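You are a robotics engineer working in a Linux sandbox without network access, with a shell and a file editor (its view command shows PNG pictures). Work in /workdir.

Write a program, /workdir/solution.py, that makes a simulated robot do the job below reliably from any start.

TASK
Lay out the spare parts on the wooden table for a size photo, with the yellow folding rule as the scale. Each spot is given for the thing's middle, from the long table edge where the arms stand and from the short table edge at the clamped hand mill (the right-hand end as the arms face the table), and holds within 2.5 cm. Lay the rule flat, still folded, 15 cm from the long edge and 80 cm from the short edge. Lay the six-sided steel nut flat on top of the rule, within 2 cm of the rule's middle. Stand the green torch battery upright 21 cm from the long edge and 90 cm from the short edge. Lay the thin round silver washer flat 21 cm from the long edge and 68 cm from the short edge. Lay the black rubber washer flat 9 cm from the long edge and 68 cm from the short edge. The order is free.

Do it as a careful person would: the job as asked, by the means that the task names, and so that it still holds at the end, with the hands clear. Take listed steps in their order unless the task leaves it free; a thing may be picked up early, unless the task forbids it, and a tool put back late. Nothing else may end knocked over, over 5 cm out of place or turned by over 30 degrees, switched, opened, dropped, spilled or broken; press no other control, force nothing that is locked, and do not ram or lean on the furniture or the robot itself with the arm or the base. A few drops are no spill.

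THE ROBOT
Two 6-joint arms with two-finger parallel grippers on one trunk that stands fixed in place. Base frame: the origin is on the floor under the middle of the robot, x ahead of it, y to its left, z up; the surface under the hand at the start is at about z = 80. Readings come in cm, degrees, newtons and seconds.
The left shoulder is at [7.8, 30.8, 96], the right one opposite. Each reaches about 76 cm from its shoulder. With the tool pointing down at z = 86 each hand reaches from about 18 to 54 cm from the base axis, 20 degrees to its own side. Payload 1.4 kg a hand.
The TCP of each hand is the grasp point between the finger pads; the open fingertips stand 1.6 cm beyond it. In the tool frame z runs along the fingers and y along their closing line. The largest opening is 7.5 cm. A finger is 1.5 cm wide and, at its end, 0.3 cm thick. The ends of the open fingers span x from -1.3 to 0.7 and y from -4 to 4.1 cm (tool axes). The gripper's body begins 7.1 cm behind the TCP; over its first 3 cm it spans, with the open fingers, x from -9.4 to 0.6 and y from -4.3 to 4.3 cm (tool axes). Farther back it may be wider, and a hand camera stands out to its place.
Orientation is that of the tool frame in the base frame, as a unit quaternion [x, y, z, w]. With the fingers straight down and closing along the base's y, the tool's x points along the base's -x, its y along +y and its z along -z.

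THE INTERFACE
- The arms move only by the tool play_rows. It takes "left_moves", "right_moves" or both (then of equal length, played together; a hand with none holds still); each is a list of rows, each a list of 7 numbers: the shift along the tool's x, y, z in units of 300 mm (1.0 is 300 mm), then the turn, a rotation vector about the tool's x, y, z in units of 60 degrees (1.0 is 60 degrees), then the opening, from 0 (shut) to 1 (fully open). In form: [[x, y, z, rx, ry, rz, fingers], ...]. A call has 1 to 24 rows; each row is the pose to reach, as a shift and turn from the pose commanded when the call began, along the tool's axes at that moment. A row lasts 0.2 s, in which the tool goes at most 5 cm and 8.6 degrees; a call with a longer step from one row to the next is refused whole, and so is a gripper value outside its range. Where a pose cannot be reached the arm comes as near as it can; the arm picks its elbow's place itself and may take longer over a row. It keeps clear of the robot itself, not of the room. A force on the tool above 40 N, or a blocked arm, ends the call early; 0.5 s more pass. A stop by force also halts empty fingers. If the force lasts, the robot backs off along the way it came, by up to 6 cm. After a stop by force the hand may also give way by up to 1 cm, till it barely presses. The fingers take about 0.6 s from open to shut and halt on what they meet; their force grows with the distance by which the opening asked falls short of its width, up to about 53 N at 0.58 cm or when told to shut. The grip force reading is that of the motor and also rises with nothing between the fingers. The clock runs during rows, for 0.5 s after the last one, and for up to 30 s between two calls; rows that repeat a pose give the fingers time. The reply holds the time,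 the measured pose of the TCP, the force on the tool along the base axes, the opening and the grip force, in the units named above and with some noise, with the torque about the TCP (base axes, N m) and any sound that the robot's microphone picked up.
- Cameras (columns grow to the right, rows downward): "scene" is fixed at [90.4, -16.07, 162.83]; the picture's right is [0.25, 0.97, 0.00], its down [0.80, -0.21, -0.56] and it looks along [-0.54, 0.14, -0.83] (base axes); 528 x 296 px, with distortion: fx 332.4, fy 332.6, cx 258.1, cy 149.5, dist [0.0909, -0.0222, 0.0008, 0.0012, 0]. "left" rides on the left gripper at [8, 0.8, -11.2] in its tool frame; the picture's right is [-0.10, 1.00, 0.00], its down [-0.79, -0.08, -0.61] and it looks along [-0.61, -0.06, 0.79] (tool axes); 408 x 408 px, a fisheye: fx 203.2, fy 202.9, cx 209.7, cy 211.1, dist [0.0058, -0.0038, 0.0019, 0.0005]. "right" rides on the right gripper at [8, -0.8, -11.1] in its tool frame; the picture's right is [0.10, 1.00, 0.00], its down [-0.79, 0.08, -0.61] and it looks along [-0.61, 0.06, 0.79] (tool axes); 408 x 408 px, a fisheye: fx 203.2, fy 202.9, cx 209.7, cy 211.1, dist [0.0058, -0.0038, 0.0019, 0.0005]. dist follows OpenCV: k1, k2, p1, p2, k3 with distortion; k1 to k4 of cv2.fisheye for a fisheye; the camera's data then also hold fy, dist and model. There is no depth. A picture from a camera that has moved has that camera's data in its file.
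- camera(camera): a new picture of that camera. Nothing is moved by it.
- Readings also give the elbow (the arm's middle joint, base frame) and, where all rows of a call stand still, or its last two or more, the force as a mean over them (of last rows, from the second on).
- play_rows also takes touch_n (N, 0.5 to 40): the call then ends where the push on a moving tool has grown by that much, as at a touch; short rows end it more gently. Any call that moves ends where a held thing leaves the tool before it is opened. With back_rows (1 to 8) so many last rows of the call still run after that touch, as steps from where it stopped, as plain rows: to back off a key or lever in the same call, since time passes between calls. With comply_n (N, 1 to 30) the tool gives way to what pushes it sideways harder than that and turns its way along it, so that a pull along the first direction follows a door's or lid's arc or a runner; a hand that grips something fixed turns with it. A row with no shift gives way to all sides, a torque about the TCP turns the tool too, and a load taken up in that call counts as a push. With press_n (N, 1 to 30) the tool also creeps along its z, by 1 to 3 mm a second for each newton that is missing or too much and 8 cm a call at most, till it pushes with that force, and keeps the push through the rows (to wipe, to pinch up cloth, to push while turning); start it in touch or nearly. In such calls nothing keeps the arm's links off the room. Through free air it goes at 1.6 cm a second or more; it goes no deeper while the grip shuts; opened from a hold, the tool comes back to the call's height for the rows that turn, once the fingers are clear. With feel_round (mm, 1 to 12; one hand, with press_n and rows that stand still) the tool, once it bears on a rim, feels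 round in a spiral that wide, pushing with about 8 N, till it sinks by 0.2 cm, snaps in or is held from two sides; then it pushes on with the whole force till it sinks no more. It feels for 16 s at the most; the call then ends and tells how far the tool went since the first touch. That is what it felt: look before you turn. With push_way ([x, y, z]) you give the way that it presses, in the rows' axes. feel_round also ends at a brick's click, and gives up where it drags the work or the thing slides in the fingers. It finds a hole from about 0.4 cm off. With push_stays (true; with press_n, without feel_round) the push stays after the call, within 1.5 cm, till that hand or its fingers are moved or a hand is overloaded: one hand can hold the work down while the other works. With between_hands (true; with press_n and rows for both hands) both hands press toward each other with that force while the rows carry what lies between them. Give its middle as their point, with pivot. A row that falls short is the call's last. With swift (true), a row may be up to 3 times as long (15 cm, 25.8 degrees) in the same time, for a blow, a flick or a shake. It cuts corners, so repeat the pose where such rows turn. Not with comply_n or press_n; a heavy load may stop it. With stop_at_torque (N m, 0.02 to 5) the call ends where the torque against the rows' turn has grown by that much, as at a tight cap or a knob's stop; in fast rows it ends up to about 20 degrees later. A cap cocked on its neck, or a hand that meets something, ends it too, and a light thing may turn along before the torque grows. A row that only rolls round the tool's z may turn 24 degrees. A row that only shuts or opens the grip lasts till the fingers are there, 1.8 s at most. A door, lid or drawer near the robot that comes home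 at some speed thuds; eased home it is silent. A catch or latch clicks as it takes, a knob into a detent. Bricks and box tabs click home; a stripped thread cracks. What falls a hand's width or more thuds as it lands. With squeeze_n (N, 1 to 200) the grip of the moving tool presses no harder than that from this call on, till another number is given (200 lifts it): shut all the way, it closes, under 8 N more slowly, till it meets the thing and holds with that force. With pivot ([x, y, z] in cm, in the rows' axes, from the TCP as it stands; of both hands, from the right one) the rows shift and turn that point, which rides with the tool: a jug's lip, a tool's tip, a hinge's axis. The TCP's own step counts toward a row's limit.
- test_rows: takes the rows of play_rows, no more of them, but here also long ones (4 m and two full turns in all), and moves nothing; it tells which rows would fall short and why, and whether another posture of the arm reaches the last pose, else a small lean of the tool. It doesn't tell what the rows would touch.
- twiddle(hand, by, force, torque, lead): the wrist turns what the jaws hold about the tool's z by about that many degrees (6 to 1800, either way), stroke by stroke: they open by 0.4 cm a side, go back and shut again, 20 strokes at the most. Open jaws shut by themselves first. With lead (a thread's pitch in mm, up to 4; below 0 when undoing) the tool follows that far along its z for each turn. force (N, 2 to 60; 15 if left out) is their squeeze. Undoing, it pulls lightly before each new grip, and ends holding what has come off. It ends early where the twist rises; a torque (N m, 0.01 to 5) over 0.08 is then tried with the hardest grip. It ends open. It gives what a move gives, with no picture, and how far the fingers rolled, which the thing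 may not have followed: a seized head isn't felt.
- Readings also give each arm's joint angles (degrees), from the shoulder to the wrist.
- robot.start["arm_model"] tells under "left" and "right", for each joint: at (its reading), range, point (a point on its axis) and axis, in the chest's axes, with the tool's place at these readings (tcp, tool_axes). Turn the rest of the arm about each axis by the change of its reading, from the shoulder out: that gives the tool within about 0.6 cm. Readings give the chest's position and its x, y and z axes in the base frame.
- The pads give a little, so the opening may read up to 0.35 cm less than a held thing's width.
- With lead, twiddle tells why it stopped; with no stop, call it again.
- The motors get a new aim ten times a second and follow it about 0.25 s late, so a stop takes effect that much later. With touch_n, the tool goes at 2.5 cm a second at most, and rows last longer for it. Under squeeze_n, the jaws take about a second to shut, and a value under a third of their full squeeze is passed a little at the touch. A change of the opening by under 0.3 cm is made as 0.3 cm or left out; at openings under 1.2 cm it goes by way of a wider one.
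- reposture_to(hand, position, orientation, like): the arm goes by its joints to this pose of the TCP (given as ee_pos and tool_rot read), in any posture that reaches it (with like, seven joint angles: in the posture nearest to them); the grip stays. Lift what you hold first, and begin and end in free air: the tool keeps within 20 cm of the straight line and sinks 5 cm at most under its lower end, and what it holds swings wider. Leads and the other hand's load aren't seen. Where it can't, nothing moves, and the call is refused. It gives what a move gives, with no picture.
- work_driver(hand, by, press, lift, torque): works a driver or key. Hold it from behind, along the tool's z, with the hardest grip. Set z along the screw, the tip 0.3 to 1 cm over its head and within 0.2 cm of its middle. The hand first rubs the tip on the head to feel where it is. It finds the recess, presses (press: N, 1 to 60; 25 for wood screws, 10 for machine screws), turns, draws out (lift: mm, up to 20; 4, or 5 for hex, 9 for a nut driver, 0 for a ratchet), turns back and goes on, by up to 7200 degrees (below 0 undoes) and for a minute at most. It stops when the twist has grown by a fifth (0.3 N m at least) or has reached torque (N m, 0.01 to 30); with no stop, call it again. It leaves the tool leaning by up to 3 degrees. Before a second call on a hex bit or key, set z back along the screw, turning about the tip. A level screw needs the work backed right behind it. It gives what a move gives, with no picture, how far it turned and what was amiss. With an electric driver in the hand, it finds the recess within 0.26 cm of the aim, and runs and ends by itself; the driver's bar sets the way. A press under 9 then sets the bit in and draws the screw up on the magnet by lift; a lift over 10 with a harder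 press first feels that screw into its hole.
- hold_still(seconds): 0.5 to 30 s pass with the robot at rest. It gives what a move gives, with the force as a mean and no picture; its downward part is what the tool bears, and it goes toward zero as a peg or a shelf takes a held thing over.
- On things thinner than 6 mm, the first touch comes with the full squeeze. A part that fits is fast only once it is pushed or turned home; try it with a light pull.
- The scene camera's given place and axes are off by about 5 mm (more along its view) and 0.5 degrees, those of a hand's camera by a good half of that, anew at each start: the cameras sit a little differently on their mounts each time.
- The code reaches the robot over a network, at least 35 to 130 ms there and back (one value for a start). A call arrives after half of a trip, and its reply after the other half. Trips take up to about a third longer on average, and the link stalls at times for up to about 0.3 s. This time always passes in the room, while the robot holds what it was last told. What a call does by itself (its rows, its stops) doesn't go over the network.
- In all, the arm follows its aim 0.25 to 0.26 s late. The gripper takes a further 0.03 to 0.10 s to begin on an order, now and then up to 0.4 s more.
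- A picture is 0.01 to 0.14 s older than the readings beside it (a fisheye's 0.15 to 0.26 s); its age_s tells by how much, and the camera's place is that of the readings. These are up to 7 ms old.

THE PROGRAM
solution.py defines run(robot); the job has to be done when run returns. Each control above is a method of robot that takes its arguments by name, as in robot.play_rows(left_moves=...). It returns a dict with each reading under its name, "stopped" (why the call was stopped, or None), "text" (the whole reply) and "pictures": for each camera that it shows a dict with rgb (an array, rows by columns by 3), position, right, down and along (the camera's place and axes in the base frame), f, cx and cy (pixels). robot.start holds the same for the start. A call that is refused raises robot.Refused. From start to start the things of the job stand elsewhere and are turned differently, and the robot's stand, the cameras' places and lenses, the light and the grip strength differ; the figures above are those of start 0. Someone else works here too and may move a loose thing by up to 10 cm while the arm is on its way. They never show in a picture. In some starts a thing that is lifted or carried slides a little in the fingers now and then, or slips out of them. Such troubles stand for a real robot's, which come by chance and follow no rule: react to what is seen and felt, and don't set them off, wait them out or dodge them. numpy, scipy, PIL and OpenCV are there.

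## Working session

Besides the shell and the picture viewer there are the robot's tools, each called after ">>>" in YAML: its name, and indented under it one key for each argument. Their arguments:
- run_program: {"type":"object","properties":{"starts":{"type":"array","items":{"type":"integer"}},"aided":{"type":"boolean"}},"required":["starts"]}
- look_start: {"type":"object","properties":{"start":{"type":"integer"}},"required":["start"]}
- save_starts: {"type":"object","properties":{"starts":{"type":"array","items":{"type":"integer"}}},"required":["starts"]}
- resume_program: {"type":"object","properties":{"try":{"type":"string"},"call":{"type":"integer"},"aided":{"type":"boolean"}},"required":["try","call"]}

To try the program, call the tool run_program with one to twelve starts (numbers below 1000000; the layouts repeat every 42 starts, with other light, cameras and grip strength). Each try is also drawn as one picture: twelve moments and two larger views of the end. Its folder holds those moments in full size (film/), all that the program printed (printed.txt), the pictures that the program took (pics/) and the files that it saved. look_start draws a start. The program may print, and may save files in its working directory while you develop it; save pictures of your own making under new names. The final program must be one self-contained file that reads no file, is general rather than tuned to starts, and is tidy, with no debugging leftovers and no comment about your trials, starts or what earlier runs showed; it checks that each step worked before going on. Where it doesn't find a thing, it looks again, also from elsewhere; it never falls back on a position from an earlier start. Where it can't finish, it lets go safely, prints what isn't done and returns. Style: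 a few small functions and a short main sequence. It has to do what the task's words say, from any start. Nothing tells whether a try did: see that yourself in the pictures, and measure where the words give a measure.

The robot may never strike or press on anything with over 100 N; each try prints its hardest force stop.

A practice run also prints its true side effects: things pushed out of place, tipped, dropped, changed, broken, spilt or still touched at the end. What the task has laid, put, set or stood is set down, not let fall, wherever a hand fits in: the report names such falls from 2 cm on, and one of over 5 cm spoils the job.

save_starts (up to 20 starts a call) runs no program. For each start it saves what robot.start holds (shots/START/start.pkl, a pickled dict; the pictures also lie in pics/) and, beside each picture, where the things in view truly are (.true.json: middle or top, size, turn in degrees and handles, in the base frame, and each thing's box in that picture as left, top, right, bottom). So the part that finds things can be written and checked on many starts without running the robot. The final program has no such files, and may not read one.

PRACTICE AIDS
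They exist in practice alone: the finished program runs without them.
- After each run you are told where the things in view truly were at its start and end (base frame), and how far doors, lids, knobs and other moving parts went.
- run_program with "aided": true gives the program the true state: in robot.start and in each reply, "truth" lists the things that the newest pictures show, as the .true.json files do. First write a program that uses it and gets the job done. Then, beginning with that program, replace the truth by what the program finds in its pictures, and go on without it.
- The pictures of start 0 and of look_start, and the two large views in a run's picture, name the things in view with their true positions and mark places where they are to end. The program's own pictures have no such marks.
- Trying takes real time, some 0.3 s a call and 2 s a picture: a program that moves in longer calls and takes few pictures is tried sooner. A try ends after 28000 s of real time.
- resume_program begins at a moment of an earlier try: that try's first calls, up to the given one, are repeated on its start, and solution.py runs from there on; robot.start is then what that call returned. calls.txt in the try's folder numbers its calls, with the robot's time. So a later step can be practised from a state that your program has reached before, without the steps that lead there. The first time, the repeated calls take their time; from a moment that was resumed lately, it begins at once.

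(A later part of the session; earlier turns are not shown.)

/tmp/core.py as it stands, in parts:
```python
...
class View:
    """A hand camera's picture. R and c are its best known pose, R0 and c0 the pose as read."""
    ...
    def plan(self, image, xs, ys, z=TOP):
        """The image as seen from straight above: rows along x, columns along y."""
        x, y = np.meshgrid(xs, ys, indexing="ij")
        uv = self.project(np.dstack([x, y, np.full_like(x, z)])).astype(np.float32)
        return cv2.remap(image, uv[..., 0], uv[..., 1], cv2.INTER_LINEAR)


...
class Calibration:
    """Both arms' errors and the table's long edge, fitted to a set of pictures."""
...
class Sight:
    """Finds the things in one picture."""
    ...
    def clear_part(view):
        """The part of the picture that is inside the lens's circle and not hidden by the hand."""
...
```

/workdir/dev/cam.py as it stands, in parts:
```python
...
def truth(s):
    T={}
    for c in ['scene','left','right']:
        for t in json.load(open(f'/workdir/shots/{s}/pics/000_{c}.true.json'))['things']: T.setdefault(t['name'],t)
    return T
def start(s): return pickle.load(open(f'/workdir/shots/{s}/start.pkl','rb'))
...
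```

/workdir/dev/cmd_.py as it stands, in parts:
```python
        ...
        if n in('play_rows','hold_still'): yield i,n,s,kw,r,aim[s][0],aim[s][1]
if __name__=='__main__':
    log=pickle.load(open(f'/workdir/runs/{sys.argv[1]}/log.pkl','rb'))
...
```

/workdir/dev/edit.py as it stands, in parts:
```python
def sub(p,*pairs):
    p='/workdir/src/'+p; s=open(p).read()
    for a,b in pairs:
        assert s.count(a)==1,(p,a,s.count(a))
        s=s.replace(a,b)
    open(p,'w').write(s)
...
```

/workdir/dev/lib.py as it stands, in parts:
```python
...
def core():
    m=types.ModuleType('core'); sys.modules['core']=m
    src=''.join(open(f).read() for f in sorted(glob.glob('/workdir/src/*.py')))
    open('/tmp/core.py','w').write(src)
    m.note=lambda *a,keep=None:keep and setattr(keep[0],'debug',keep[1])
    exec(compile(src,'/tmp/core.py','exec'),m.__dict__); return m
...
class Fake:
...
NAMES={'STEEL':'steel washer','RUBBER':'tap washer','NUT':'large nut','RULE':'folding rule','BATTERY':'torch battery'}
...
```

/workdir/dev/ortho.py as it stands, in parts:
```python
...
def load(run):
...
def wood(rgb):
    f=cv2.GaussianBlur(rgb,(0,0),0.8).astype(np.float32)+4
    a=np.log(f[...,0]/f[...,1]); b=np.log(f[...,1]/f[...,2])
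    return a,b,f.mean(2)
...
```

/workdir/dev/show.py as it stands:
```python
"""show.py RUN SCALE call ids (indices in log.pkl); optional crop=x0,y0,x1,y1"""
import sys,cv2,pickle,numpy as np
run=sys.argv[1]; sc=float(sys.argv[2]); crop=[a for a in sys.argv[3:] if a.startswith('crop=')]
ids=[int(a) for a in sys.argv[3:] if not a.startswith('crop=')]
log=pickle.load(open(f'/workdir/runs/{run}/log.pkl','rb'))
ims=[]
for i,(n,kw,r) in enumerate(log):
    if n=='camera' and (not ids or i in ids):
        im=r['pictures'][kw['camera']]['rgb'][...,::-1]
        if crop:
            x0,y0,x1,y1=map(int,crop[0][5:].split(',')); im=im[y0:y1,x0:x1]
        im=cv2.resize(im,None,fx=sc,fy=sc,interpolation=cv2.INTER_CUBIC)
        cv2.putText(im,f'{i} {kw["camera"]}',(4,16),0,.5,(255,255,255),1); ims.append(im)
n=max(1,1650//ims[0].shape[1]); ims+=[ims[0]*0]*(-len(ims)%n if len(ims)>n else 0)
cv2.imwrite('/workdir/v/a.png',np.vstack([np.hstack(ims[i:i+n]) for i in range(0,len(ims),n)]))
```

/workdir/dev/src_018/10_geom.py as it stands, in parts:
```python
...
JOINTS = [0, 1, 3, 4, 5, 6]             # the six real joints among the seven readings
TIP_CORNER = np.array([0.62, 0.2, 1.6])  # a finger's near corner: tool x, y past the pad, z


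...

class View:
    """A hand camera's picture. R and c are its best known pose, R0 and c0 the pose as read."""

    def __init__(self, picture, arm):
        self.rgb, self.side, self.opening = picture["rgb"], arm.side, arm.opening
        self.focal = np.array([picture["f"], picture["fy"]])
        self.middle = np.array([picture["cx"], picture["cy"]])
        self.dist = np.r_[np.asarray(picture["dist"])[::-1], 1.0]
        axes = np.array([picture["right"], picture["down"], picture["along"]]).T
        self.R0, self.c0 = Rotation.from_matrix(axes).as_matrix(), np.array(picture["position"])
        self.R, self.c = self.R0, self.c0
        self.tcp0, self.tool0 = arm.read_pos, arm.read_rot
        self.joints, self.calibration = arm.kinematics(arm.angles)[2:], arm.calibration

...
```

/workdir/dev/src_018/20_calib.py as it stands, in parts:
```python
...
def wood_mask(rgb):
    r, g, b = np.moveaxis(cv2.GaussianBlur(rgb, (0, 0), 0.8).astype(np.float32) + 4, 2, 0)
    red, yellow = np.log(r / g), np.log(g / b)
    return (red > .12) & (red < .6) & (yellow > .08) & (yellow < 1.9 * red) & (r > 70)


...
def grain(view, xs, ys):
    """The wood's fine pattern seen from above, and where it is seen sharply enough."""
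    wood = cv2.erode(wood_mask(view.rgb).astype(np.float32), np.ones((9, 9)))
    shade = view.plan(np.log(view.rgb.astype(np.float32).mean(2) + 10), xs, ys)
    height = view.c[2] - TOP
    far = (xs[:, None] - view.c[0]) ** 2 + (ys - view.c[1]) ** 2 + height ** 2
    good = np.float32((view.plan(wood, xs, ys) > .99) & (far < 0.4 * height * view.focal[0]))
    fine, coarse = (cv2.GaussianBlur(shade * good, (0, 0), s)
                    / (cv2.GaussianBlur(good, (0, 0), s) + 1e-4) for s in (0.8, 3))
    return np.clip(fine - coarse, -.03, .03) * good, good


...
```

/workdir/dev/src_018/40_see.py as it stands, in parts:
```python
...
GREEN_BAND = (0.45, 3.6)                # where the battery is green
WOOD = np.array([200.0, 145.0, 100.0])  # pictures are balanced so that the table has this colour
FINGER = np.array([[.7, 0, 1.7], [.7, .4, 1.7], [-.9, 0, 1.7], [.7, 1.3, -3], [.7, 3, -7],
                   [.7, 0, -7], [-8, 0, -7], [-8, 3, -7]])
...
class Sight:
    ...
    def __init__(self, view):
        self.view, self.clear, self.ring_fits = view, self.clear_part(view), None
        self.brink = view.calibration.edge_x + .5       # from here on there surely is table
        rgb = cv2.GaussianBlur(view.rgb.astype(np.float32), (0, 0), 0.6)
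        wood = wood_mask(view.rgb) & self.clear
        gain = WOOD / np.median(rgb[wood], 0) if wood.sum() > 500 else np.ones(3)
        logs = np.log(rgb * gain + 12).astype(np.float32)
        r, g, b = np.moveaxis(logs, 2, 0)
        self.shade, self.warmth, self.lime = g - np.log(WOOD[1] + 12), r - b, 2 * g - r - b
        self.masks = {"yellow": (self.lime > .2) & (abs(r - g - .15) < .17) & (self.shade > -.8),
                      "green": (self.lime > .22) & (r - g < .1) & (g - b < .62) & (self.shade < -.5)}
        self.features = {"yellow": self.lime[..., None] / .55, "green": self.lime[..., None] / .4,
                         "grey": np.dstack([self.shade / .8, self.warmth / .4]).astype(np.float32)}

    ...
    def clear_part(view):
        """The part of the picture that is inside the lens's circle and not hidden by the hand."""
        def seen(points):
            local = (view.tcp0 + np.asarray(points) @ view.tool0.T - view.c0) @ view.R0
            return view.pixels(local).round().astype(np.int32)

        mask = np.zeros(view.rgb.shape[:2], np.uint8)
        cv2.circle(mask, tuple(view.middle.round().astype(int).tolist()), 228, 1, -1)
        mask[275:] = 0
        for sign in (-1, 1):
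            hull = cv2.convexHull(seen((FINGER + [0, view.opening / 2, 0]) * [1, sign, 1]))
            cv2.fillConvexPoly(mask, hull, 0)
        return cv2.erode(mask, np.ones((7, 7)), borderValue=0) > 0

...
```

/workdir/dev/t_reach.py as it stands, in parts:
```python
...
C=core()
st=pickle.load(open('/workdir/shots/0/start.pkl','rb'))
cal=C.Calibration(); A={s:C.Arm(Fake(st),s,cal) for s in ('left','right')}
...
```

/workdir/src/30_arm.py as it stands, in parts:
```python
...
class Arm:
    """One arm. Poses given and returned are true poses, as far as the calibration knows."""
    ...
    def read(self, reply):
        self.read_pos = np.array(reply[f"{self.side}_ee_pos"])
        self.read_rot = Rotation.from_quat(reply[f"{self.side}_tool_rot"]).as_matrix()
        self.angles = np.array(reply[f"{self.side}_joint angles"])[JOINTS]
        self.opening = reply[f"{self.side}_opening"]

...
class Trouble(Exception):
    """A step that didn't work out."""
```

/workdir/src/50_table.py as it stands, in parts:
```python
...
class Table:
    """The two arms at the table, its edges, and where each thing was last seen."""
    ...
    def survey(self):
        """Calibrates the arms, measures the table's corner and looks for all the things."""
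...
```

View /workdir/v/a.png

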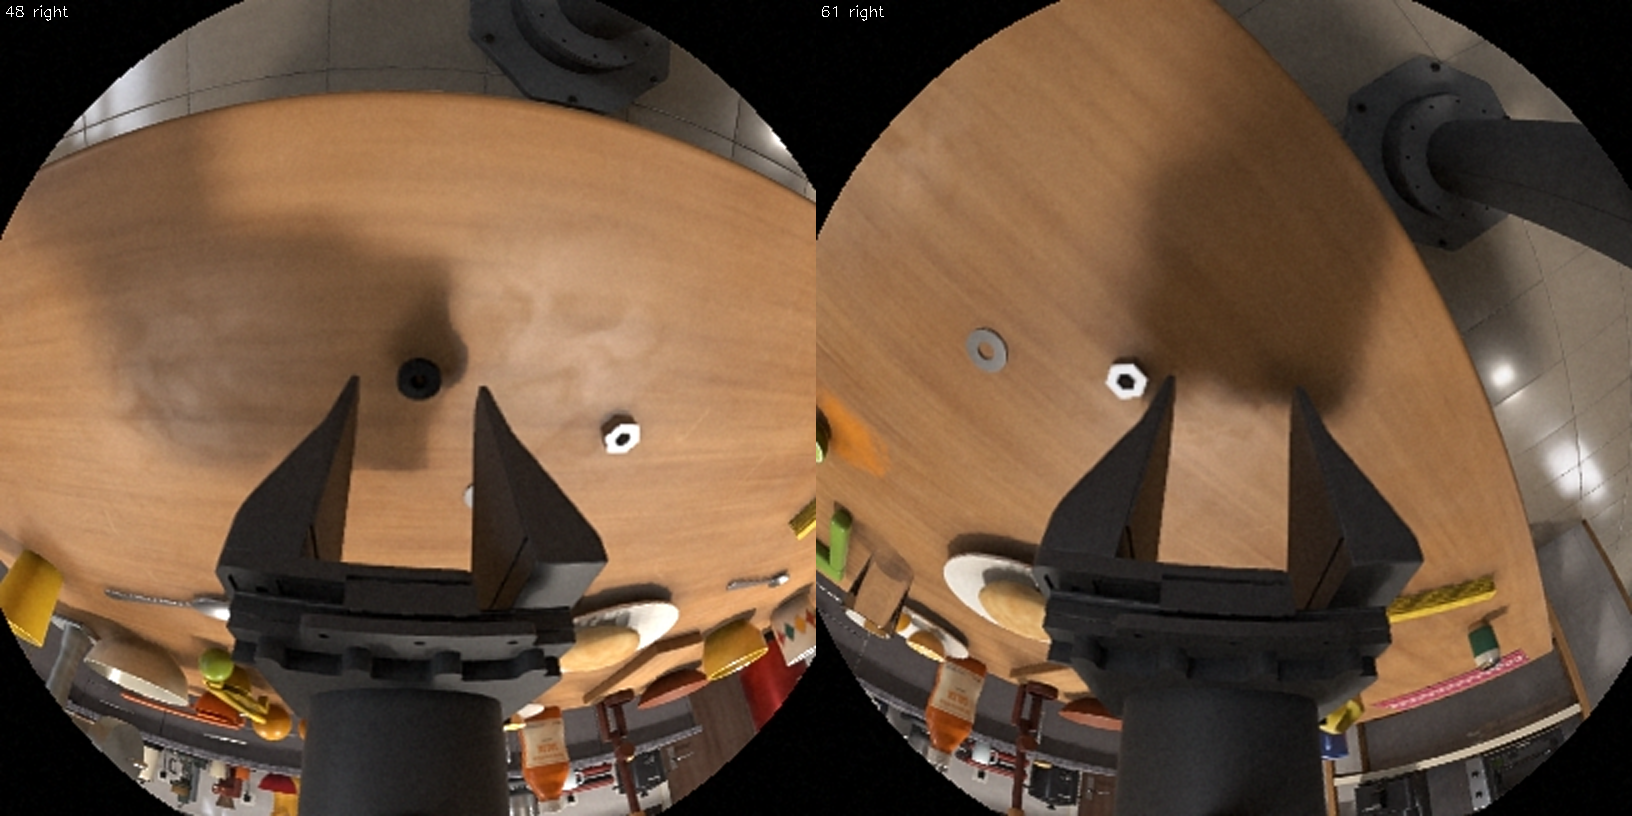

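```bash
cd /workdir/dev; python3 - <<'EOF'
import pickle
log=pickle.load(open('/workdir/runs/021_start60/log.pkl','rb'))
print([(i,kw['camera']) for i,(n,kw,r) in enumerate(log) if n=='camera'][:18])
EOF
python3 show.py 021_start60 1.33 6 9 12 15 18 21 25 29 32
```

```text
[(6, 'right'), (9, 'right'), (12, 'right'), (15, 'right'), (18, 'right'), (21, 'right'), (24, 'right'), (28, 'left'), (31, 'left'), (34, 'left'), (37, 'left'), (40, 'left'), (44, 'right'), (47, 'right'), (50, 'right'), (53, 'right'), (56, 'right'), (59, 'right')]
```

```bash
cd /workdir/dev; python3 show.py 021_start60 1.33 6 9 12 28 31 44
```

```text
(no output)
```

View /workdir/v/a.png

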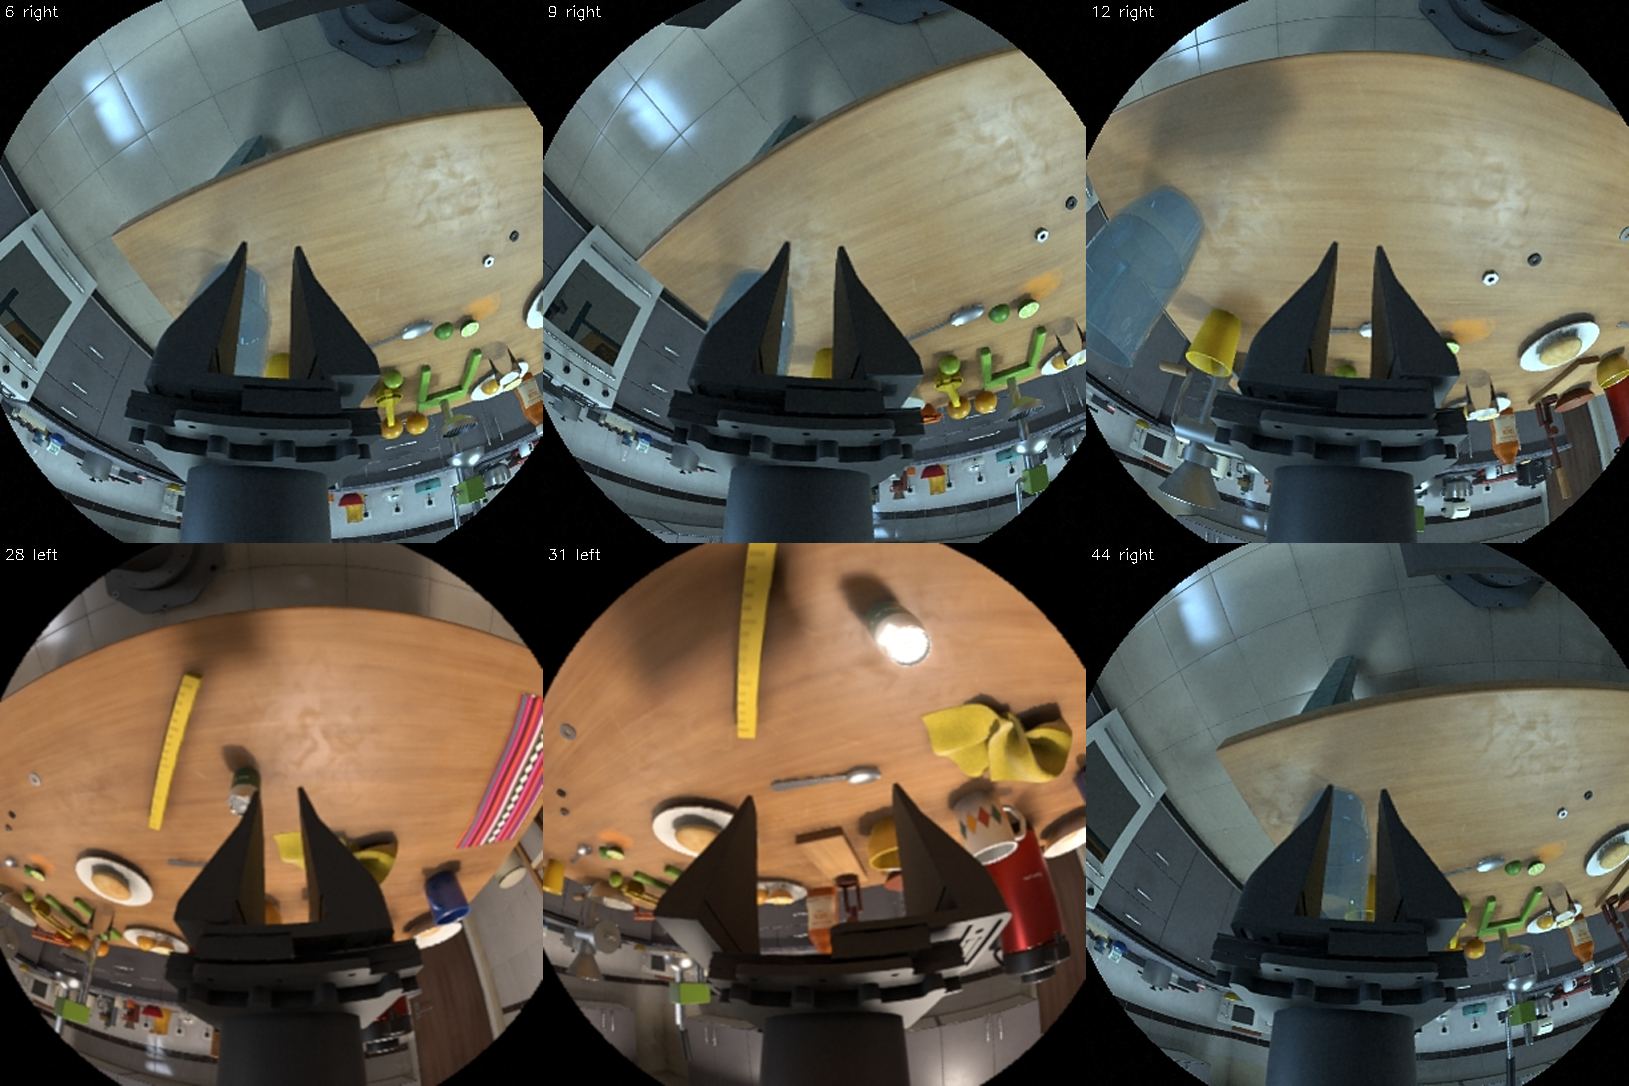

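>>> save_starts:
  starts: [84,85,86,87,88,89,90,91,92,93,94,95,96,97,98,99,100,101,102,103]

```text
shots/84: start.pkl, pics/000_scene.true.json, pics/000_right.true.json, pics/000_left.true.json
shots/85: start.pkl, pics/000_scene.true.json, pics/000_right.true.json, pics/000_left.true.json
shots/86: start.pkl, pics/000_scene.true.json, pics/000_right.true.json, pics/000_left.true.json
shots/87: start.pkl, pics/000_scene.true.json, pics/000_right.true.json, pics/000_left.true.json
shots/88: start.pkl, pics/000_scene.true.json, pics/000_right.true.json, pics/000_left.true.json
shots/89: start.pkl, pics/000_scene.true.json, pics/000_right.true.json, pics/000_left.true.json
shots/90: start.pkl, pics/000_scene.true.json, pics/000_right.true.json, pics/000_left.true.json
shots/91: start.pkl, pics/000_scene.true.json, pics/000_right.true.json, pics/000_left.true.json
shots/92: start.pkl, pics/000_scene.true.json, pics/000_right.true.json, pics/000_left.true.json
shots/93: start.pkl, pics/000_scene.true.json, pics/000_right.true.json, pics/000_left.true.json
shots/94: start.pkl, pics/000_scene.true.json, pics/000_right.true.json, pics/000_left.true.json
shots/95: start.pkl, pics/000_scene.true.json, pics/000_right.true.json, pics/000_left.true.json
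shots/96: start.pkl, pics/000_scene.true.json, pics/000_right.true.json, pics/000_left.true.json
shots/97: start.pkl, pics/000_scene.true.json, pics/000_right.true.json, pics/000_left.true.json
shots/98: start.pkl, pics/000_scene.true.json, pics/000_right.true.json, pics/000_left.true.json
shots/99: start.pkl, pics/000_scene.true.json, pics/000_right.true.json, pics/000_left.true.json
shots/100: start.pkl, pics/000_scene.true.json, pics/000_right.true.json, pics/000_left.true.json
shots/101: start.pkl, pics/000_scene.true.json, pics/000_right.true.json, pics/000_left.true.json
shots/102: start.pkl, pics/000_scene.true.json, pics/000_right.true.json, pics/000_left.true.json
shots/103: start.pkl, pics/000_scene.true.json, pics/000_right.true.json, pics/000_left.true.json
```

```bash
cd /workdir; ls shots | tr '\n' ' '; ls runs | wc -l; du -sh runs shots; df -h /workdir | tail -1
```

```text
0 1 10 100 101 102 103 11 12 13 14 15 16 17 18 19 2 20 21 22 23 24 25 26 27 28 29 3 30 31 4 5 6 7 8 84 85 86 87 88 89 9 90 91 92 93 94 95 96 97 98 99 91
2.8G	runs
111M	shots
/dev/vda        252G  4.4G   77G   6% /
```

>>> save_starts:
  starts: [104,105,106,107,108,109,110,111,112,113,114,115,126,127,128,129,130,131,132,133]

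```text
shots/104: start.pkl, pics/000_scene.true.json, pics/000_right.true.json, pics/000_left.true.json
shots/105: start.pkl, pics/000_scene.true.json, pics/000_right.true.json, pics/000_left.true.json
shots/106: start.pkl, pics/000_scene.true.json, pics/000_right.true.json, pics/000_left.true.json
shots/107: start.pkl, pics/000_scene.true.json, pics/000_right.true.json, pics/000_left.true.json
shots/108: start.pkl, pics/000_scene.true.json, pics/000_right.true.json, pics/000_left.true.json
shots/109: start.pkl, pics/000_scene.true.json, pics/000_right.true.json, pics/000_left.true.json
shots/110: start.pkl, pics/000_scene.true.json, pics/000_right.true.json, pics/000_left.true.json
shots/111: start.pkl, pics/000_scene.true.json, pics/000_right.true.json, pics/000_left.true.json
shots/112: start.pkl, pics/000_scene.true.json, pics/000_right.true.json, pics/000_left.true.json
shots/113: start.pkl, pics/000_scene.true.json, pics/000_right.true.json, pics/000_left.true.json
shots/114: start.pkl, pics/000_scene.true.json, pics/000_right.true.json, pics/000_left.true.json
shots/115: start.pkl, pics/000_scene.true.json, pics/000_right.true.json, pics/000_left.true.json
shots/126: start.pkl, pics/000_scene.true.json, pics/000_right.true.json, pics/000_left.true.json
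shots/127: start.pkl, pics/000_scene.true.json, pics/000_right.true.json, pics/000_left.true.json
shots/128: start.pkl, pics/000_scene.true.json, pics/000_right.true.json, pics/000_left.true.json
shots/129: start.pkl, pics/000_scene.true.json, pics/000_right.true.json, pics/000_left.true.json
shots/130: start.pkl, pics/000_scene.true.json, pics/000_right.true.json, pics/000_left.true.json
shots/131: start.pkl, pics/000_scene.true.json, pics/000_right.true.json, pics/000_left.true.json
shots/132: start.pkl, pics/000_scene.true.json, pics/000_right.true.json, pics/000_left.true.json
shots/133: start.pkl, pics/000_scene.true.json, pics/000_right.true.json, pics/000_left.true.json
```

>>> save_starts:
  starts: [134,135,136,137,138,139,140,141,142,143,144,145,146,147,148,149,150,151,152,153]

```text
shots/134: start.pkl, pics/000_scene.true.json, pics/000_right.true.json, pics/000_left.true.json
shots/135: start.pkl, pics/000_scene.true.json, pics/000_right.true.json, pics/000_left.true.json
shots/136: start.pkl, pics/000_scene.true.json, pics/000_right.true.json, pics/000_left.true.json
shots/137: start.pkl, pics/000_scene.true.json, pics/000_right.true.json, pics/000_left.true.json
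shots/138: start.pkl, pics/000_scene.true.json, pics/000_right.true.json, pics/000_left.true.json
shots/139: start.pkl, pics/000_scene.true.json, pics/000_right.true.json, pics/000_left.true.json
shots/140: start.pkl, pics/000_scene.true.json, pics/000_right.true.json, pics/000_left.true.json
shots/141: start.pkl, pics/000_scene.true.json, pics/000_right.true.json, pics/000_left.true.json
shots/142: start.pkl, pics/000_scene.true.json, pics/000_right.true.json, pics/000_left.true.json
shots/143: start.pkl, pics/000_scene.true.json, pics/000_right.true.json, pics/000_left.true.json
shots/144: start.pkl, pics/000_scene.true.json, pics/000_right.true.json, pics/000_left.true.json
shots/145: start.pkl, pics/000_scene.true.json, pics/000_right.true.json, pics/000_left.true.json
shots/146: start.pkl, pics/000_scene.true.json, pics/000_right.true.json, pics/000_left.true.json
shots/147: start.pkl, pics/000_scene.true.json, pics/000_right.true.json, pics/000_left.true.json
shots/148: start.pkl, pics/000_scene.true.json, pics/000_right.true.json, pics/000_left.true.json
shots/149: start.pkl, pics/000_scene.true.json, pics/000_right.true.json, pics/000_left.true.json
shots/150: start.pkl, pics/000_scene.true.json, pics/000_right.true.json, pics/000_left.true.json
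shots/151: start.pkl, pics/000_scene.true.json, pics/000_right.true.json, pics/000_left.true.json
shots/152: start.pkl, pics/000_scene.true.json, pics/000_right.true.json, pics/000_left.true.json
shots/153: start.pkl, pics/000_scene.true.json, pics/000_right.true.json, pics/000_left.true.json
```

>>> save_starts:
  starts: [154,155,156,157,168,169,170,171,172,173,174,175,176,177,178,179,180,181,182,183]

```text
shots/154: start.pkl, pics/000_scene.true.json, pics/000_right.true.json, pics/000_left.true.json
shots/155: start.pkl, pics/000_scene.true.json, pics/000_right.true.json, pics/000_left.true.json
shots/156: start.pkl, pics/000_scene.true.json, pics/000_right.true.json, pics/000_left.true.json
shots/157: start.pkl, pics/000_scene.true.json, pics/000_right.true.json, pics/000_left.true.json
shots/168: start.pkl, pics/000_scene.true.json, pics/000_right.true.json, pics/000_left.true.json
shots/169: start.pkl, pics/000_scene.true.json, pics/000_right.true.json, pics/000_left.true.json
shots/170: start.pkl, pics/000_scene.true.json, pics/000_right.true.json, pics/000_left.true.json
shots/171: start.pkl, pics/000_scene.true.json, pics/000_right.true.json, pics/000_left.true.json
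shots/172: start.pkl, pics/000_scene.true.json, pics/000_right.true.json, pics/000_left.true.json
shots/173: start.pkl, pics/000_scene.true.json, pics/000_right.true.json, pics/000_left.true.json
shots/174: start.pkl, pics/000_scene.true.json, pics/000_right.true.json, pics/000_left.true.json
shots/175: start.pkl, pics/000_scene.true.json, pics/000_right.true.json, pics/000_left.true.json
shots/176: start.pkl, pics/000_scene.true.json, pics/000_right.true.json, pics/000_left.true.json
shots/177: start.pkl, pics/000_scene.true.json, pics/000_right.true.json, pics/000_left.true.json
shots/178: start.pkl, pics/000_scene.true.json, pics/000_right.true.json, pics/000_left.true.json
shots/179: start.pkl, pics/000_scene.true.json, pics/000_right.true.json, pics/000_left.true.json
shots/180: start.pkl, pics/000_scene.true.json, pics/000_right.true.json, pics/000_left.true.json
shots/181: start.pkl, pics/000_scene.true.json, pics/000_right.true.json, pics/000_left.true.json
shots/182: start.pkl, pics/000_scene.true.json, pics/000_right.true.json, pics/000_left.true.json
shots/183: start.pkl, pics/000_scene.true.json, pics/000_right.true.json, pics/000_left.true.json
```

```bash
cd /workdir/dev; cat > t_cast.py <<'EOF'
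from lib import *
import cv2
C=core()
def starts():
    seen={}
    for d in glob.glob('/workdir/shots/*'):
        seen[int(d.split('/')[-1])]=lambda d=d:pickle.load(open(d+'/start.pkl','rb'))
    for d in sorted(glob.glob('/workdir/runs/0[12]*')):
        n=int(d.split('start')[-1])
        if n not in seen and os.path.exists(d+'/log.pkl'): seen[n]=lambda d=d:pickle.load(open(d+'/log.pkl','rb'))[0][2]
    for n in sorted(seen): yield n,seen[n]()
if __name__=='__main__':
    rows=[];ims={}
    for n,st in starts():
        for s in ('left','right'):
            arm=C.Arm(Fake(st),s,C.Calibration(),{}); v=C.View(st['pictures'][s],arm); raw=st['pictures'][s]['rgb']
            xs=np.arange(44,56,.25); ys=v.c[1]+np.arange(-30,30,.25)
            p=v.plan(raw,xs,ys).reshape(-1,3).astype(float); ok=v.plan(C.Sight.clear_part(v).astype(np.uint8),xs,ys).ravel()>0
            m=np.median(p[ok],0)+4
            g=raw.astype(np.float32).mean(2); noise=np.median(abs(g-cv2.medianBlur(g,3))[60:200,100:300].ravel()+0)
            lap=np.percentile(abs(cv2.Laplacian(cv2.GaussianBlur(g,(0,0),.5),-1)),99.5)/m.mean()
            rows.append((n,s,np.log(m[0]/m[1]),np.log(m[1]/m[2]),m[0],ok.sum(),np.std((g-cv2.GaussianBlur(g,(0,0),1))[30:90,150:260]),lap)); ims[n,s]=raw
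    print(len(rows))
    for k,name in ((2,'red'),(3,'yellow'),(4,'r'),(6,'noise'),(7,'sharp')):
        r=sorted(rows,key=lambda x:x[k]); print(name,np.percentile([x[k] for x in rows],[1,5,50,95,99]),[(x[0],x[1][0],round(float(x[k]),2)) for x in r[:5]+r[-5:]])
    r=sorted(rows,key=lambda x:x[3]/x[2]); print([(x[0],x[1][0],round(float(x[3]/x[2]),2)) for x in r[:5]+r[-8:]])
    pick=[]
    for k in (2,3,4,7):
        r=sorted(rows,key=lambda x:x[k]); pick+=[r[0],r[1],r[-1]]
    t=[]
    for x in pick:
        im=ims[x[:2]][...,::-1].copy(); cv2.putText(im,f'{x[0]} {x[1]}',(4,16),0,.5,(255,255,255),1); t.append(im[:330])
    cv2.imwrite('/workdir/v/a.png',np.hstack([np.vstack(t[i:i+3]) for i in range(0,12,3)]))
EOF
python3 t_cast.py
```

```text
272
red [0.21 0.24 0.29 0.32 0.34] [(60, 'r', 0.06), (16, 'r', 0.2), (136, 'r', 0.21), (27, 'l', 0.21), (146, 'r', 0.22), (57, 'r', 0.34), (97, 'r', 0.34), (102, 'r', 0.34), (129, 'l', 0.35), (7, 'l', 0.36)]
yellow [0.26 0.27 0.32 0.38 0.39] [(27, 'l', 0.23), (1, 'l', 0.25), (127, 'l', 0.26), (60, 'r', 0.26), (85, 'l', 0.26), (84, 'r', 0.39), (26, 'l', 0.39), (5, 'r', 0.4), (102, 'r', 0.4), (148, 'l', 0.41)]
r [164.42 175.   203.25 228.   241.  ] [(109, 'r', 158.0), (126, 'r', 162.0), (60, 'r', 163.0), (155, 'r', 165.0), (105, 'r', 166.0), (51, 'l', 238.0), (56, 'r', 241.0), (169, 'l', 241.0), (97, 'l', 249.0), (68, 'l', 251.0)]
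noise [0.76 0.92 1.55 2.34 2.65] [(103, 'l', 0.64), (49, 'l', 0.75), (181, 'r', 0.75), (141, 'l', 0.77), (87, 'l', 0.77), (95, 'l', 2.63), (50, 'r', 2.64), (96, 'r', 2.67), (139, 'r', 2.75), (153, 'r', 2.91)]
sharp [0.18 0.2  0.37 0.7  0.74] [(87, 'r', 0.17), (130, 'r', 0.17), (138, 'r', 0.18), (2, 'r', 0.18), (104, 'r', 0.19), (43, 'l', 0.73), (131, 'r', 0.73), (132, 'l', 0.74), (139, 'r', 0.75), (50, 'r', 0.76)]
[(1, 'l', 0.87), (85, 'l', 0.88), (178, 'l', 0.91), (31, 'l', 0.91), (62, 'l', 0.92), (18, 'r', 1.42), (16, 'r', 1.43), (64, 'l', 1.44), (139, 'r', 1.46), (22, 'l', 1.5), (133, 'r', 1.52), (136, 'r', 1.53), (60, 'r', 4.54)]
```

View /workdir/v/a.png

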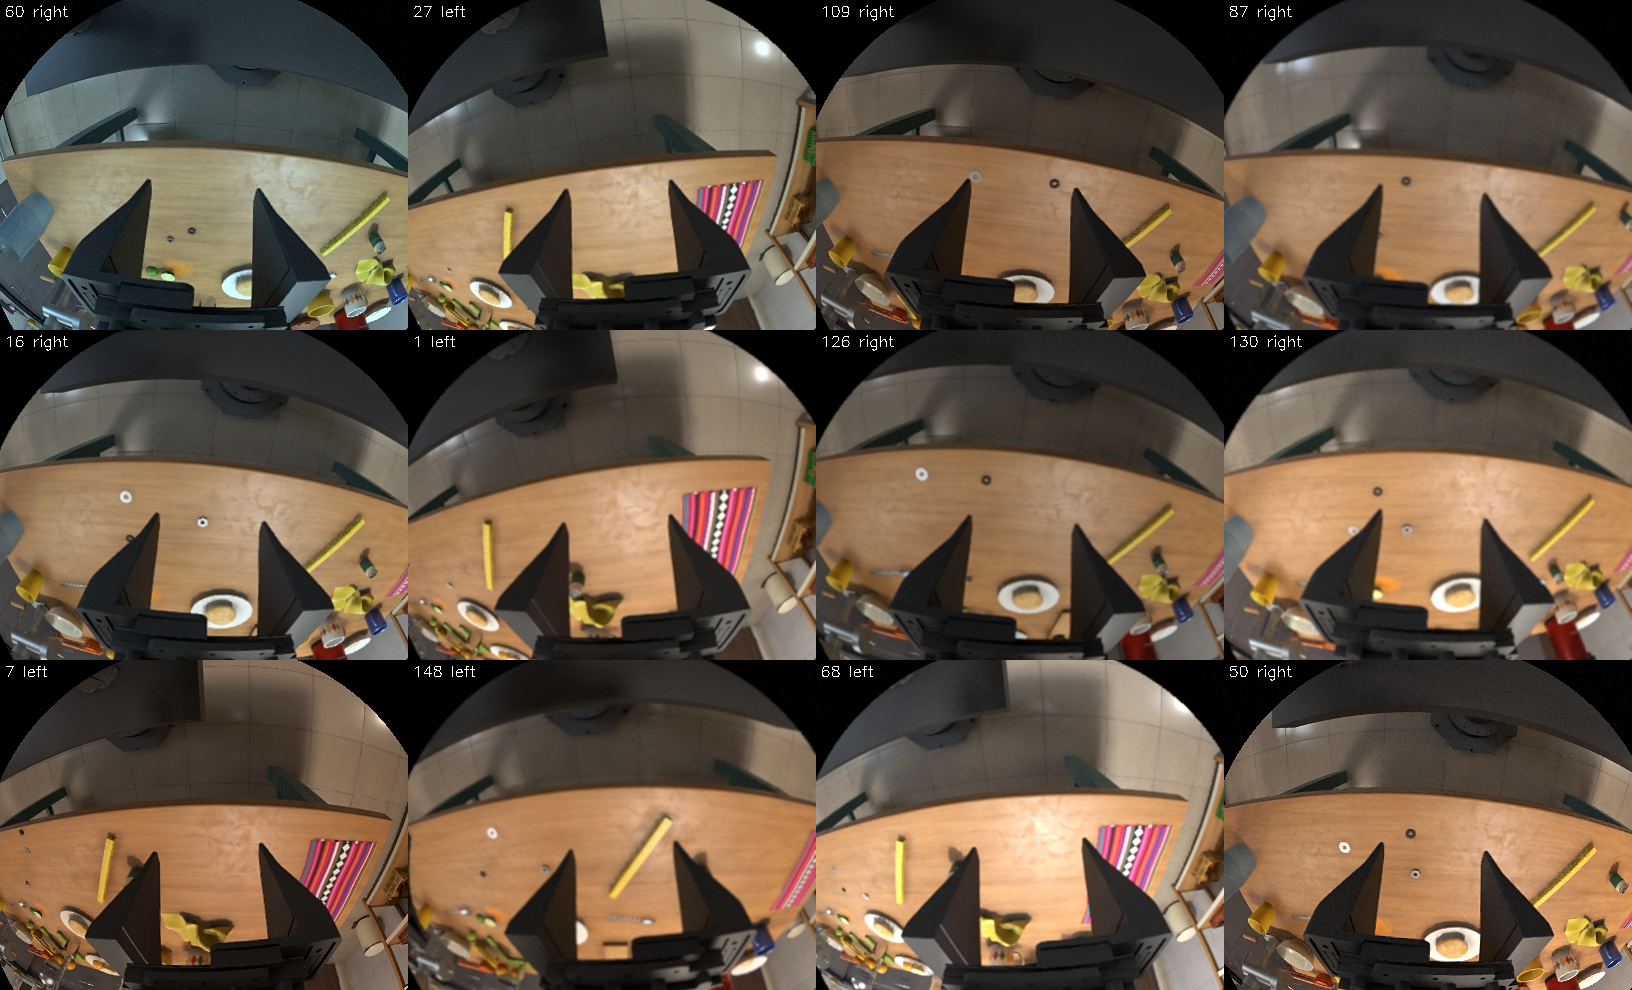

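```bash
cd /workdir/dev; cat > e2.py <<'EOF'
from edit import *
sub('10_geom.py',
('''class View:
''','''def balanced(rgb):
    """The picture without its colour cast: its warmest large part gets the hue of the wood."""
    pixels = rgb[:HAND_ROW:3, ::3].reshape(-1, 3) + 1.0
    bright = pixels[pixels.max(1) >= np.percentile(pixels.max(1), 50)]
    warmth = bright[:, 0] / bright[:, 2]
    gain = WOOD / np.median(bright[warmth >= np.percentile(warmth, 60)], 0)
    return (rgb * gain / gain[1]).astype(np.float32)


class View:
'''),
('''self.rgb, self.side, self.opening = picture["rgb"], arm.side''','''self.rgb, self.side, self.opening = balanced(picture["rgb"]), arm.side'''),
('''TIP_CORNER = np.array([0.62, 0.2, 1.6])  # a finger's near corner: tool x, y past the pad, z
''','''TIP_CORNER = np.array([.62, .2, 1.6])   # a finger's near corner: tool x, y past the pad, z
WOOD = np.array([200.0, 145.0, 100.0])  # pictures are balanced so that the table has this colour
HAND_ROW = 275                          # below this row a hand camera sees its own gripper
'''))
sub('40_see.py',
('''WOOD = np.array([200.0, 145.0, 100.0])  # pictures are balanced so that the table has this colour
''',''),
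('mask[275:] = 0','mask[HAND_ROW:] = 0'),
('view.rgb.astype(np.float32), (0, 0), 0.6','view.rgb, (0, 0), 0.6'))
sub('20_calib.py',
('cv2.GaussianBlur(rgb, (0, 0), 0.8).astype(np.float32) + 4','cv2.GaussianBlur(rgb, (0, 0), 0.8) + 4'),
('view.rgb.astype(np.float32).mean(2)','view.rgb.mean(2)'))
EOF
python3 e2.py
cat > t_bal.py <<'EOF'
from lib import *
import cv2
C=core()
G=[];T=[]
for d in sorted(glob.glob('/workdir/runs/02[01]*')):
    log=pickle.load(open(d+'/log.pkl','rb')); g={'left':[],'right':[]}
    for i,(n,kw,r) in enumerate(log):
        if n=='camera':
            raw=r['pictures'][kw['camera']]['rgb']; b=C.balanced(raw); k=b.sum((0,1))/raw.sum((0,1)); g[kw['camera']].append(np.log(k[[0,2]]))
            if d.endswith('start60') and i in(6,9,12,44) or d.endswith('start62') and i in (6,48) or d.endswith('start52') and i in (6,9):
                T.append(np.vstack([np.clip(b,0,255)[:300,:,::-1],np.dstack([C.wood_mask(b)[:300]*255]*3)]))
    print(d[-11:],*[f'{s} {np.min(v,0)} {np.median(v,0)} {np.max(v,0)}' for s,v in g.items()])
cv2.imwrite('/workdir/v/a.png',np.vstack([np.hstack(T[:4]),np.hstack(T[4:8])]))
EOF
python3 t_bal.py
```

```text
020_start31 left [-0.07  0.04] [-0.03  0.08] [-0.01  0.15] right [-0.06  0.07] [-0.05  0.1 ] [-0.02  0.14]
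020_start42 left [-0.02  0.  ] [-0.    0.04] [0.01 0.08] right [-0.02  0.03] [-0.01  0.07] [0.01 0.1 ]
020_start43 left [-0.02  0.06] [0.01 0.09] [0.01 0.13] right [0.   0.01] [0.02 0.06] [0.04 0.09]
020_start44 left [-0.01  0.02] [0.   0.06] [0.01 0.12] right [-0.01 -0.01] [-0.    0.03] [0.03 0.07]
020_start46 left [-0.01  0.04] [0.   0.08] [0.02 0.14] right [-0.03  0.04] [-0.02  0.08] [0.   0.11]
020_start49 left [0.02 0.  ] [0.03 0.04] [0.04 0.08] right [-0.03  0.04] [-0.02  0.09] [0.   0.12]
020_start51 left [-0.01  0.04] [0.01 0.07] [0.02 0.11] right [-0.03  0.05] [-0.01  0.09] [0.01 0.12]
020_start57 left [-0.03  0.06] [-0.01  0.08] [-0.    0.12] right [-0.09  0.08] [-0.07  0.11] [-0.06  0.14]
021_start52 left [ 0.03 -0.01] [0.04 0.04] [0.05 0.08] right [-0.04  0.05] [-0.02  0.09] [0.   0.12]
021_start53 left [-0.04  0.04] [-0.03  0.09] [-0.01  0.1 ] right [-0.01  0.04] [0.   0.06] [0.02 0.1 ]
021_start54 left [0.   0.01] [0.01 0.06] [0.03 0.07] right [-0.01  0.03] [0.   0.05] [0.03 0.07]
021_start55 left [-0.03  0.05] [-0.02  0.07] [-0.01  0.1 ] right [-0.03  0.04] [-0.02  0.08] [0.   0.11]
021_start56 left [-0.    0.02] [0.01 0.05] [0.02 0.07] right [ 0.01 -0.  ] [0.03 0.03] [0.04 0.07]
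021_start58 left [-0.04  0.09] [-0.03  0.14] [-0.02  0.17] right [-0.03  0.  ] [-0.01  0.06] [0.02 0.09]
021_start59 left [-0.    0.06] [0.01 0.09] [0.02 0.13] right [-0.01  0.03] [0.   0.06] [0.03 0.1 ]
021_start60 left [-0.04  0.05] [-0.02  0.07] [-0.02  0.11] right [ 0.24 -0.13] [ 0.25 -0.1 ] [ 0.27 -0.06]
021_start61 left [-0.01  0.05] [-0.    0.08] [0.01 0.11] right [-0.03  0.04] [-0.01  0.08] [0.01 0.1 ]
021_start62 left [-0.03  0.02] [-0.    0.06] [0.01 0.1 ] right [-0.02  0.02] [-0.01  0.05] [0.01 0.09][ WARN:0@7.321] global loadsave.cpp:1063 imwrite_ Unsupported depth image for selected encoder is fallbacked to CV_8U.
```

View /workdir/v/a.png

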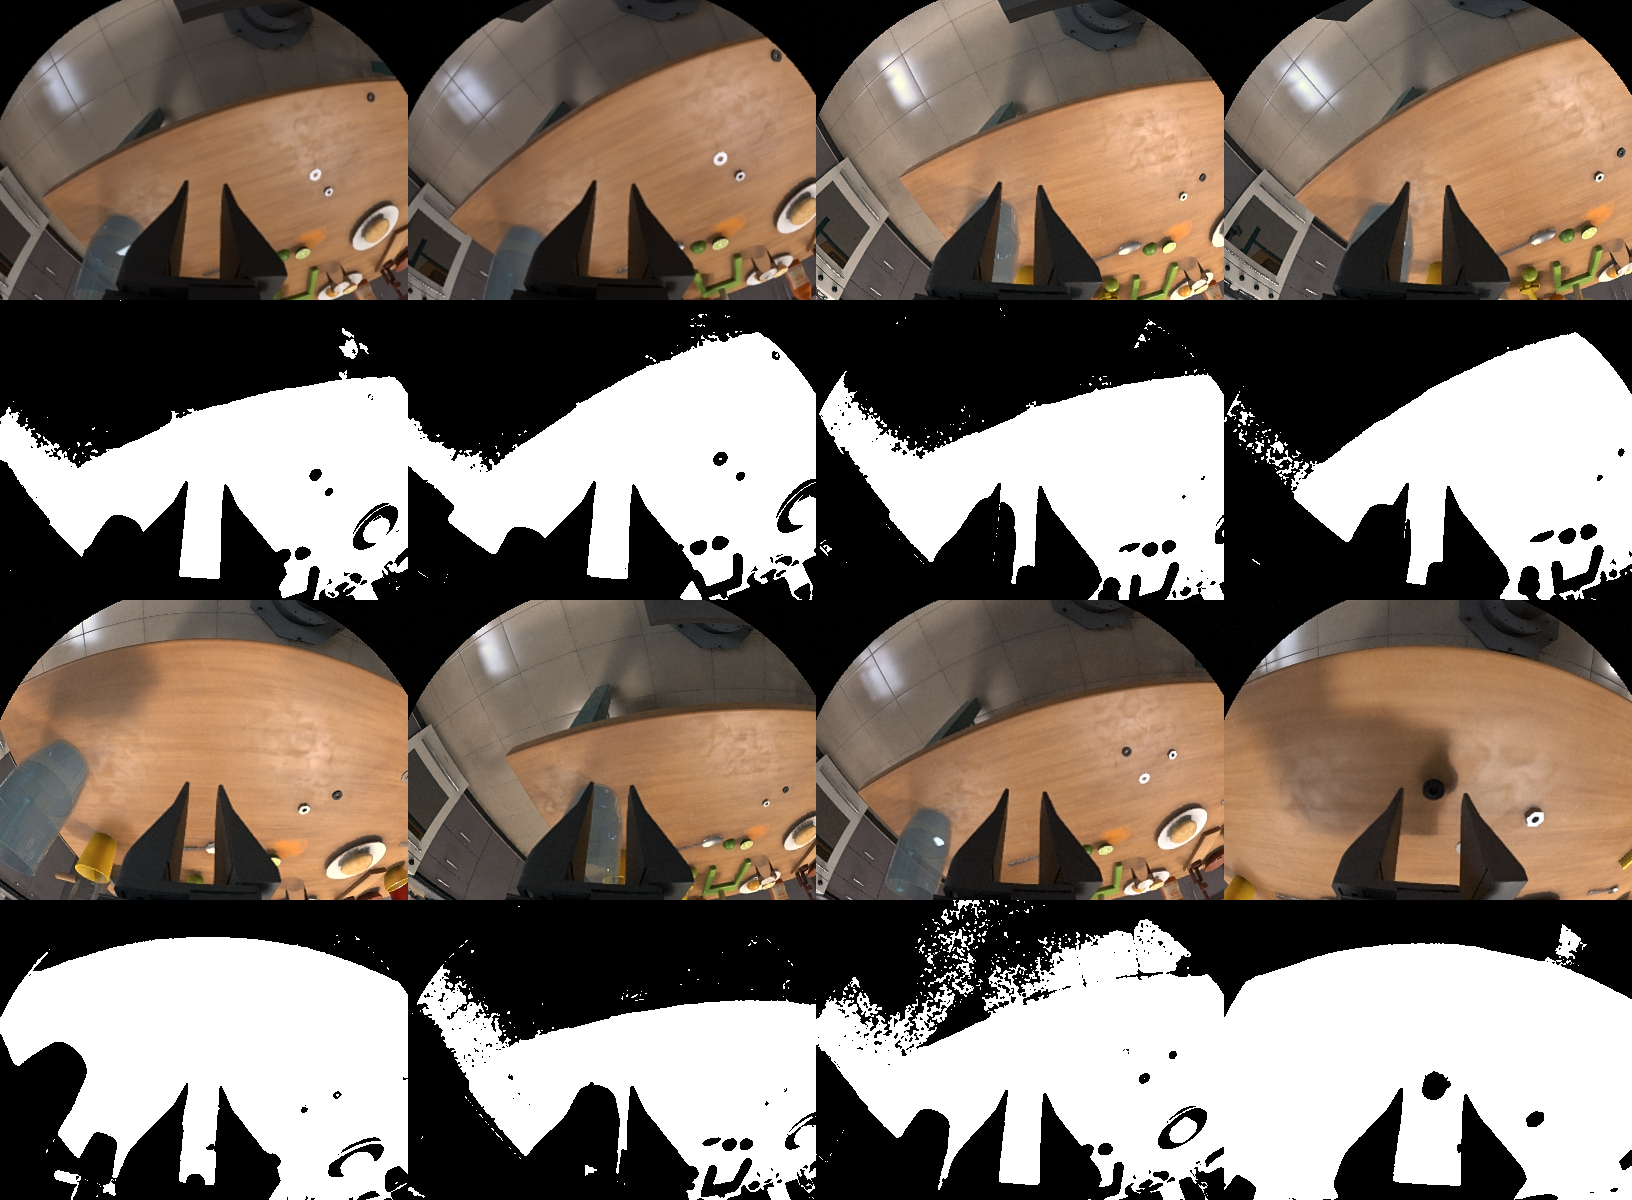

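```bash
cd /workdir/dev; sed -i 's/return (red > .12) \& (red < .6) \& (yellow > .08)/return (red > .18) \& (red < .6) \& (yellow > .08)/' ../src/20_calib.py; grep -n "red > " ../src/20_calib.py
cat > t_survey.py <<'EOF'
import os; os.environ['OMP_NUM_THREADS']='1'; os.environ['OPENBLAS_NUM_THREADS']='1'
from lib import *
import cv2; cv2.setNumThreads(1)
from multiprocessing import Pool
C=core()
def one(d):
    log=pickle.load(open(d+'/log.pkl','rb')); st=log[0][2]
    T=C.Table(Fake(st)); V=[]; truth={t['name']:t for t in st.get('truth',[])}
    for n,kw,r in log[1:]:
        if len(V)==12: break
        for t in r.get('truth',[]): truth.setdefault(t['name'],t)
        if n=='camera': V.append(C.View(r['pictures'][kw['camera']],T.arms[kw['camera']]))
        elif 'left_ee_pos' in r:
            for a in T.arms.values(): a.read(r)
    def look_from(*a,**k):
        if not V: raise C.Trouble('more looks')
        return V.pop(0)
    T.look_from=look_from
    for a in T.arms.values(): a.park=lambda:None
    os.chdir('/tmp')
    try: T.survey()
    except C.Trouble as e: return d[14:]+' '+str(e)
    tb=truth['work table']['centre']; c=np.array([tb[0]-42.5,tb[1]-80])
    e=[np.linalg.norm(T.places[getattr(C,k)].xy-T.corner-(np.array(truth[n]['centre'][:2])-c)) if getattr(C,k) in T.places else 99 for k,n in NAMES.items()]
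    return f'{d[14:]} corner {T.corner-c} things {np.array(e)}'
if __name__=='__main__':
    ds=sorted(sum([glob.glob(f'/workdir/runs/{a}*') for a in sys.argv[1:]],[]))
    with Pool(2) as p:
        for l in p.imap(one,ds): print(l,flush=True)
EOF
time python3 t_survey.py 021 020 018
```

```text
25:    return (red > .18) & (red < .6) & (yellow > .08) & (yellow < 1.9 * red) & (r > 70)
018_start28 corner [-0.03  0.13] things [0.25 0.19 0.24 0.3  0.33]
018_start31 corner [-0.09 -0.33] things [0.27 0.26 0.26 0.4  0.91]
018_start45 corner [0.53 0.16] things [0.22 0.28 0.21 0.08 0.86]
018_start46 corner [ 0.54 -0.19] things [0.24 0.32 0.23 0.22 0.5 ]
018_start47 corner [0.15 0.21] things [0.39 0.41 0.43 0.32 0.33]
018_start48 corner [ 0.38 -0.03] things [0.24 0.24 0.27 0.3  0.25]
018_start50 corner [ 0.23 -0.2 ] things [0.18 0.26 0.2  0.51 0.41]
018_start51 corner [ 0.18 -0.14] things [0.24 0.19 0.19 0.25 0.79]
018_start57 corner [ 0.07 -0.03] things [0.25 0.25 0.34 0.31 0.23]
018_start70 corner [ 0.3  -0.03] things [0.2  0.25 0.19 0.34 0.48]
020_start31 corner [-0.08 -0.33] things [0.24 0.35 0.23 0.41 0.15]
020_start42 corner [-0.09  0.05] things [0.31 0.24 0.4  0.26 0.19]
020_start43 corner [ 0.31 -0.18] things [0.23 0.24 0.17 0.38 0.47]
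020_start44 corner [ 0.62 -0.05] things [0.18 0.21 0.23 0.08 0.54]
020_start46 corner [ 0.54 -0.21] things [0.21 0.39 0.21 0.15 0.41]
020_start49 corner [ 0.19 -0.28] things [0.19 0.21 0.22 0.1  0.52]
020_start51 corner [ 0.17 -0.14] things [0.23 0.19 0.18 0.25 0.79]
020_start57 corner [0.1  0.06] things [0.28 0.32 0.36 0.37 0.2 ]
021_start52 corner [-0.18 -0.67] things [0.33 0.34 0.29 0.57 0.77]
021_start53 corner [ 0.24 -0.15] things [0.23 0.27 0.24 0.33 0.49]
021_start54 corner [ 0.43 -0.59] things [0.3  0.25 0.23 0.48 0.79]
021_start55 corner [0.42 0.33] things [0.5  0.41 0.39 0.33 0.43]
021_start56 corner [ 0.46 -0.62] things [0.2  0.15 0.22 0.47 0.8 ]
021_start58 corner [-0.03  0.23] things [0.34 0.34 0.32 0.37 0.34]
021_start59 corner [0.32 0.14] things [0.34 0.3  0.35 0.35 0.21]
021_start60 corner [-0.41 -0.03] things [0.3  0.42 0.37 0.11 0.29]
021_start61 corner [0.34 0.1 ] things [0.36 0.32 0.32 0.33 0.37]
021_start62 corner [ 0.39 -0.19] things [0.21 0.25 0.19 0.33 0.6 ]
real	6m23.334s
user	11m40.095s
sys	0m38.199s
```

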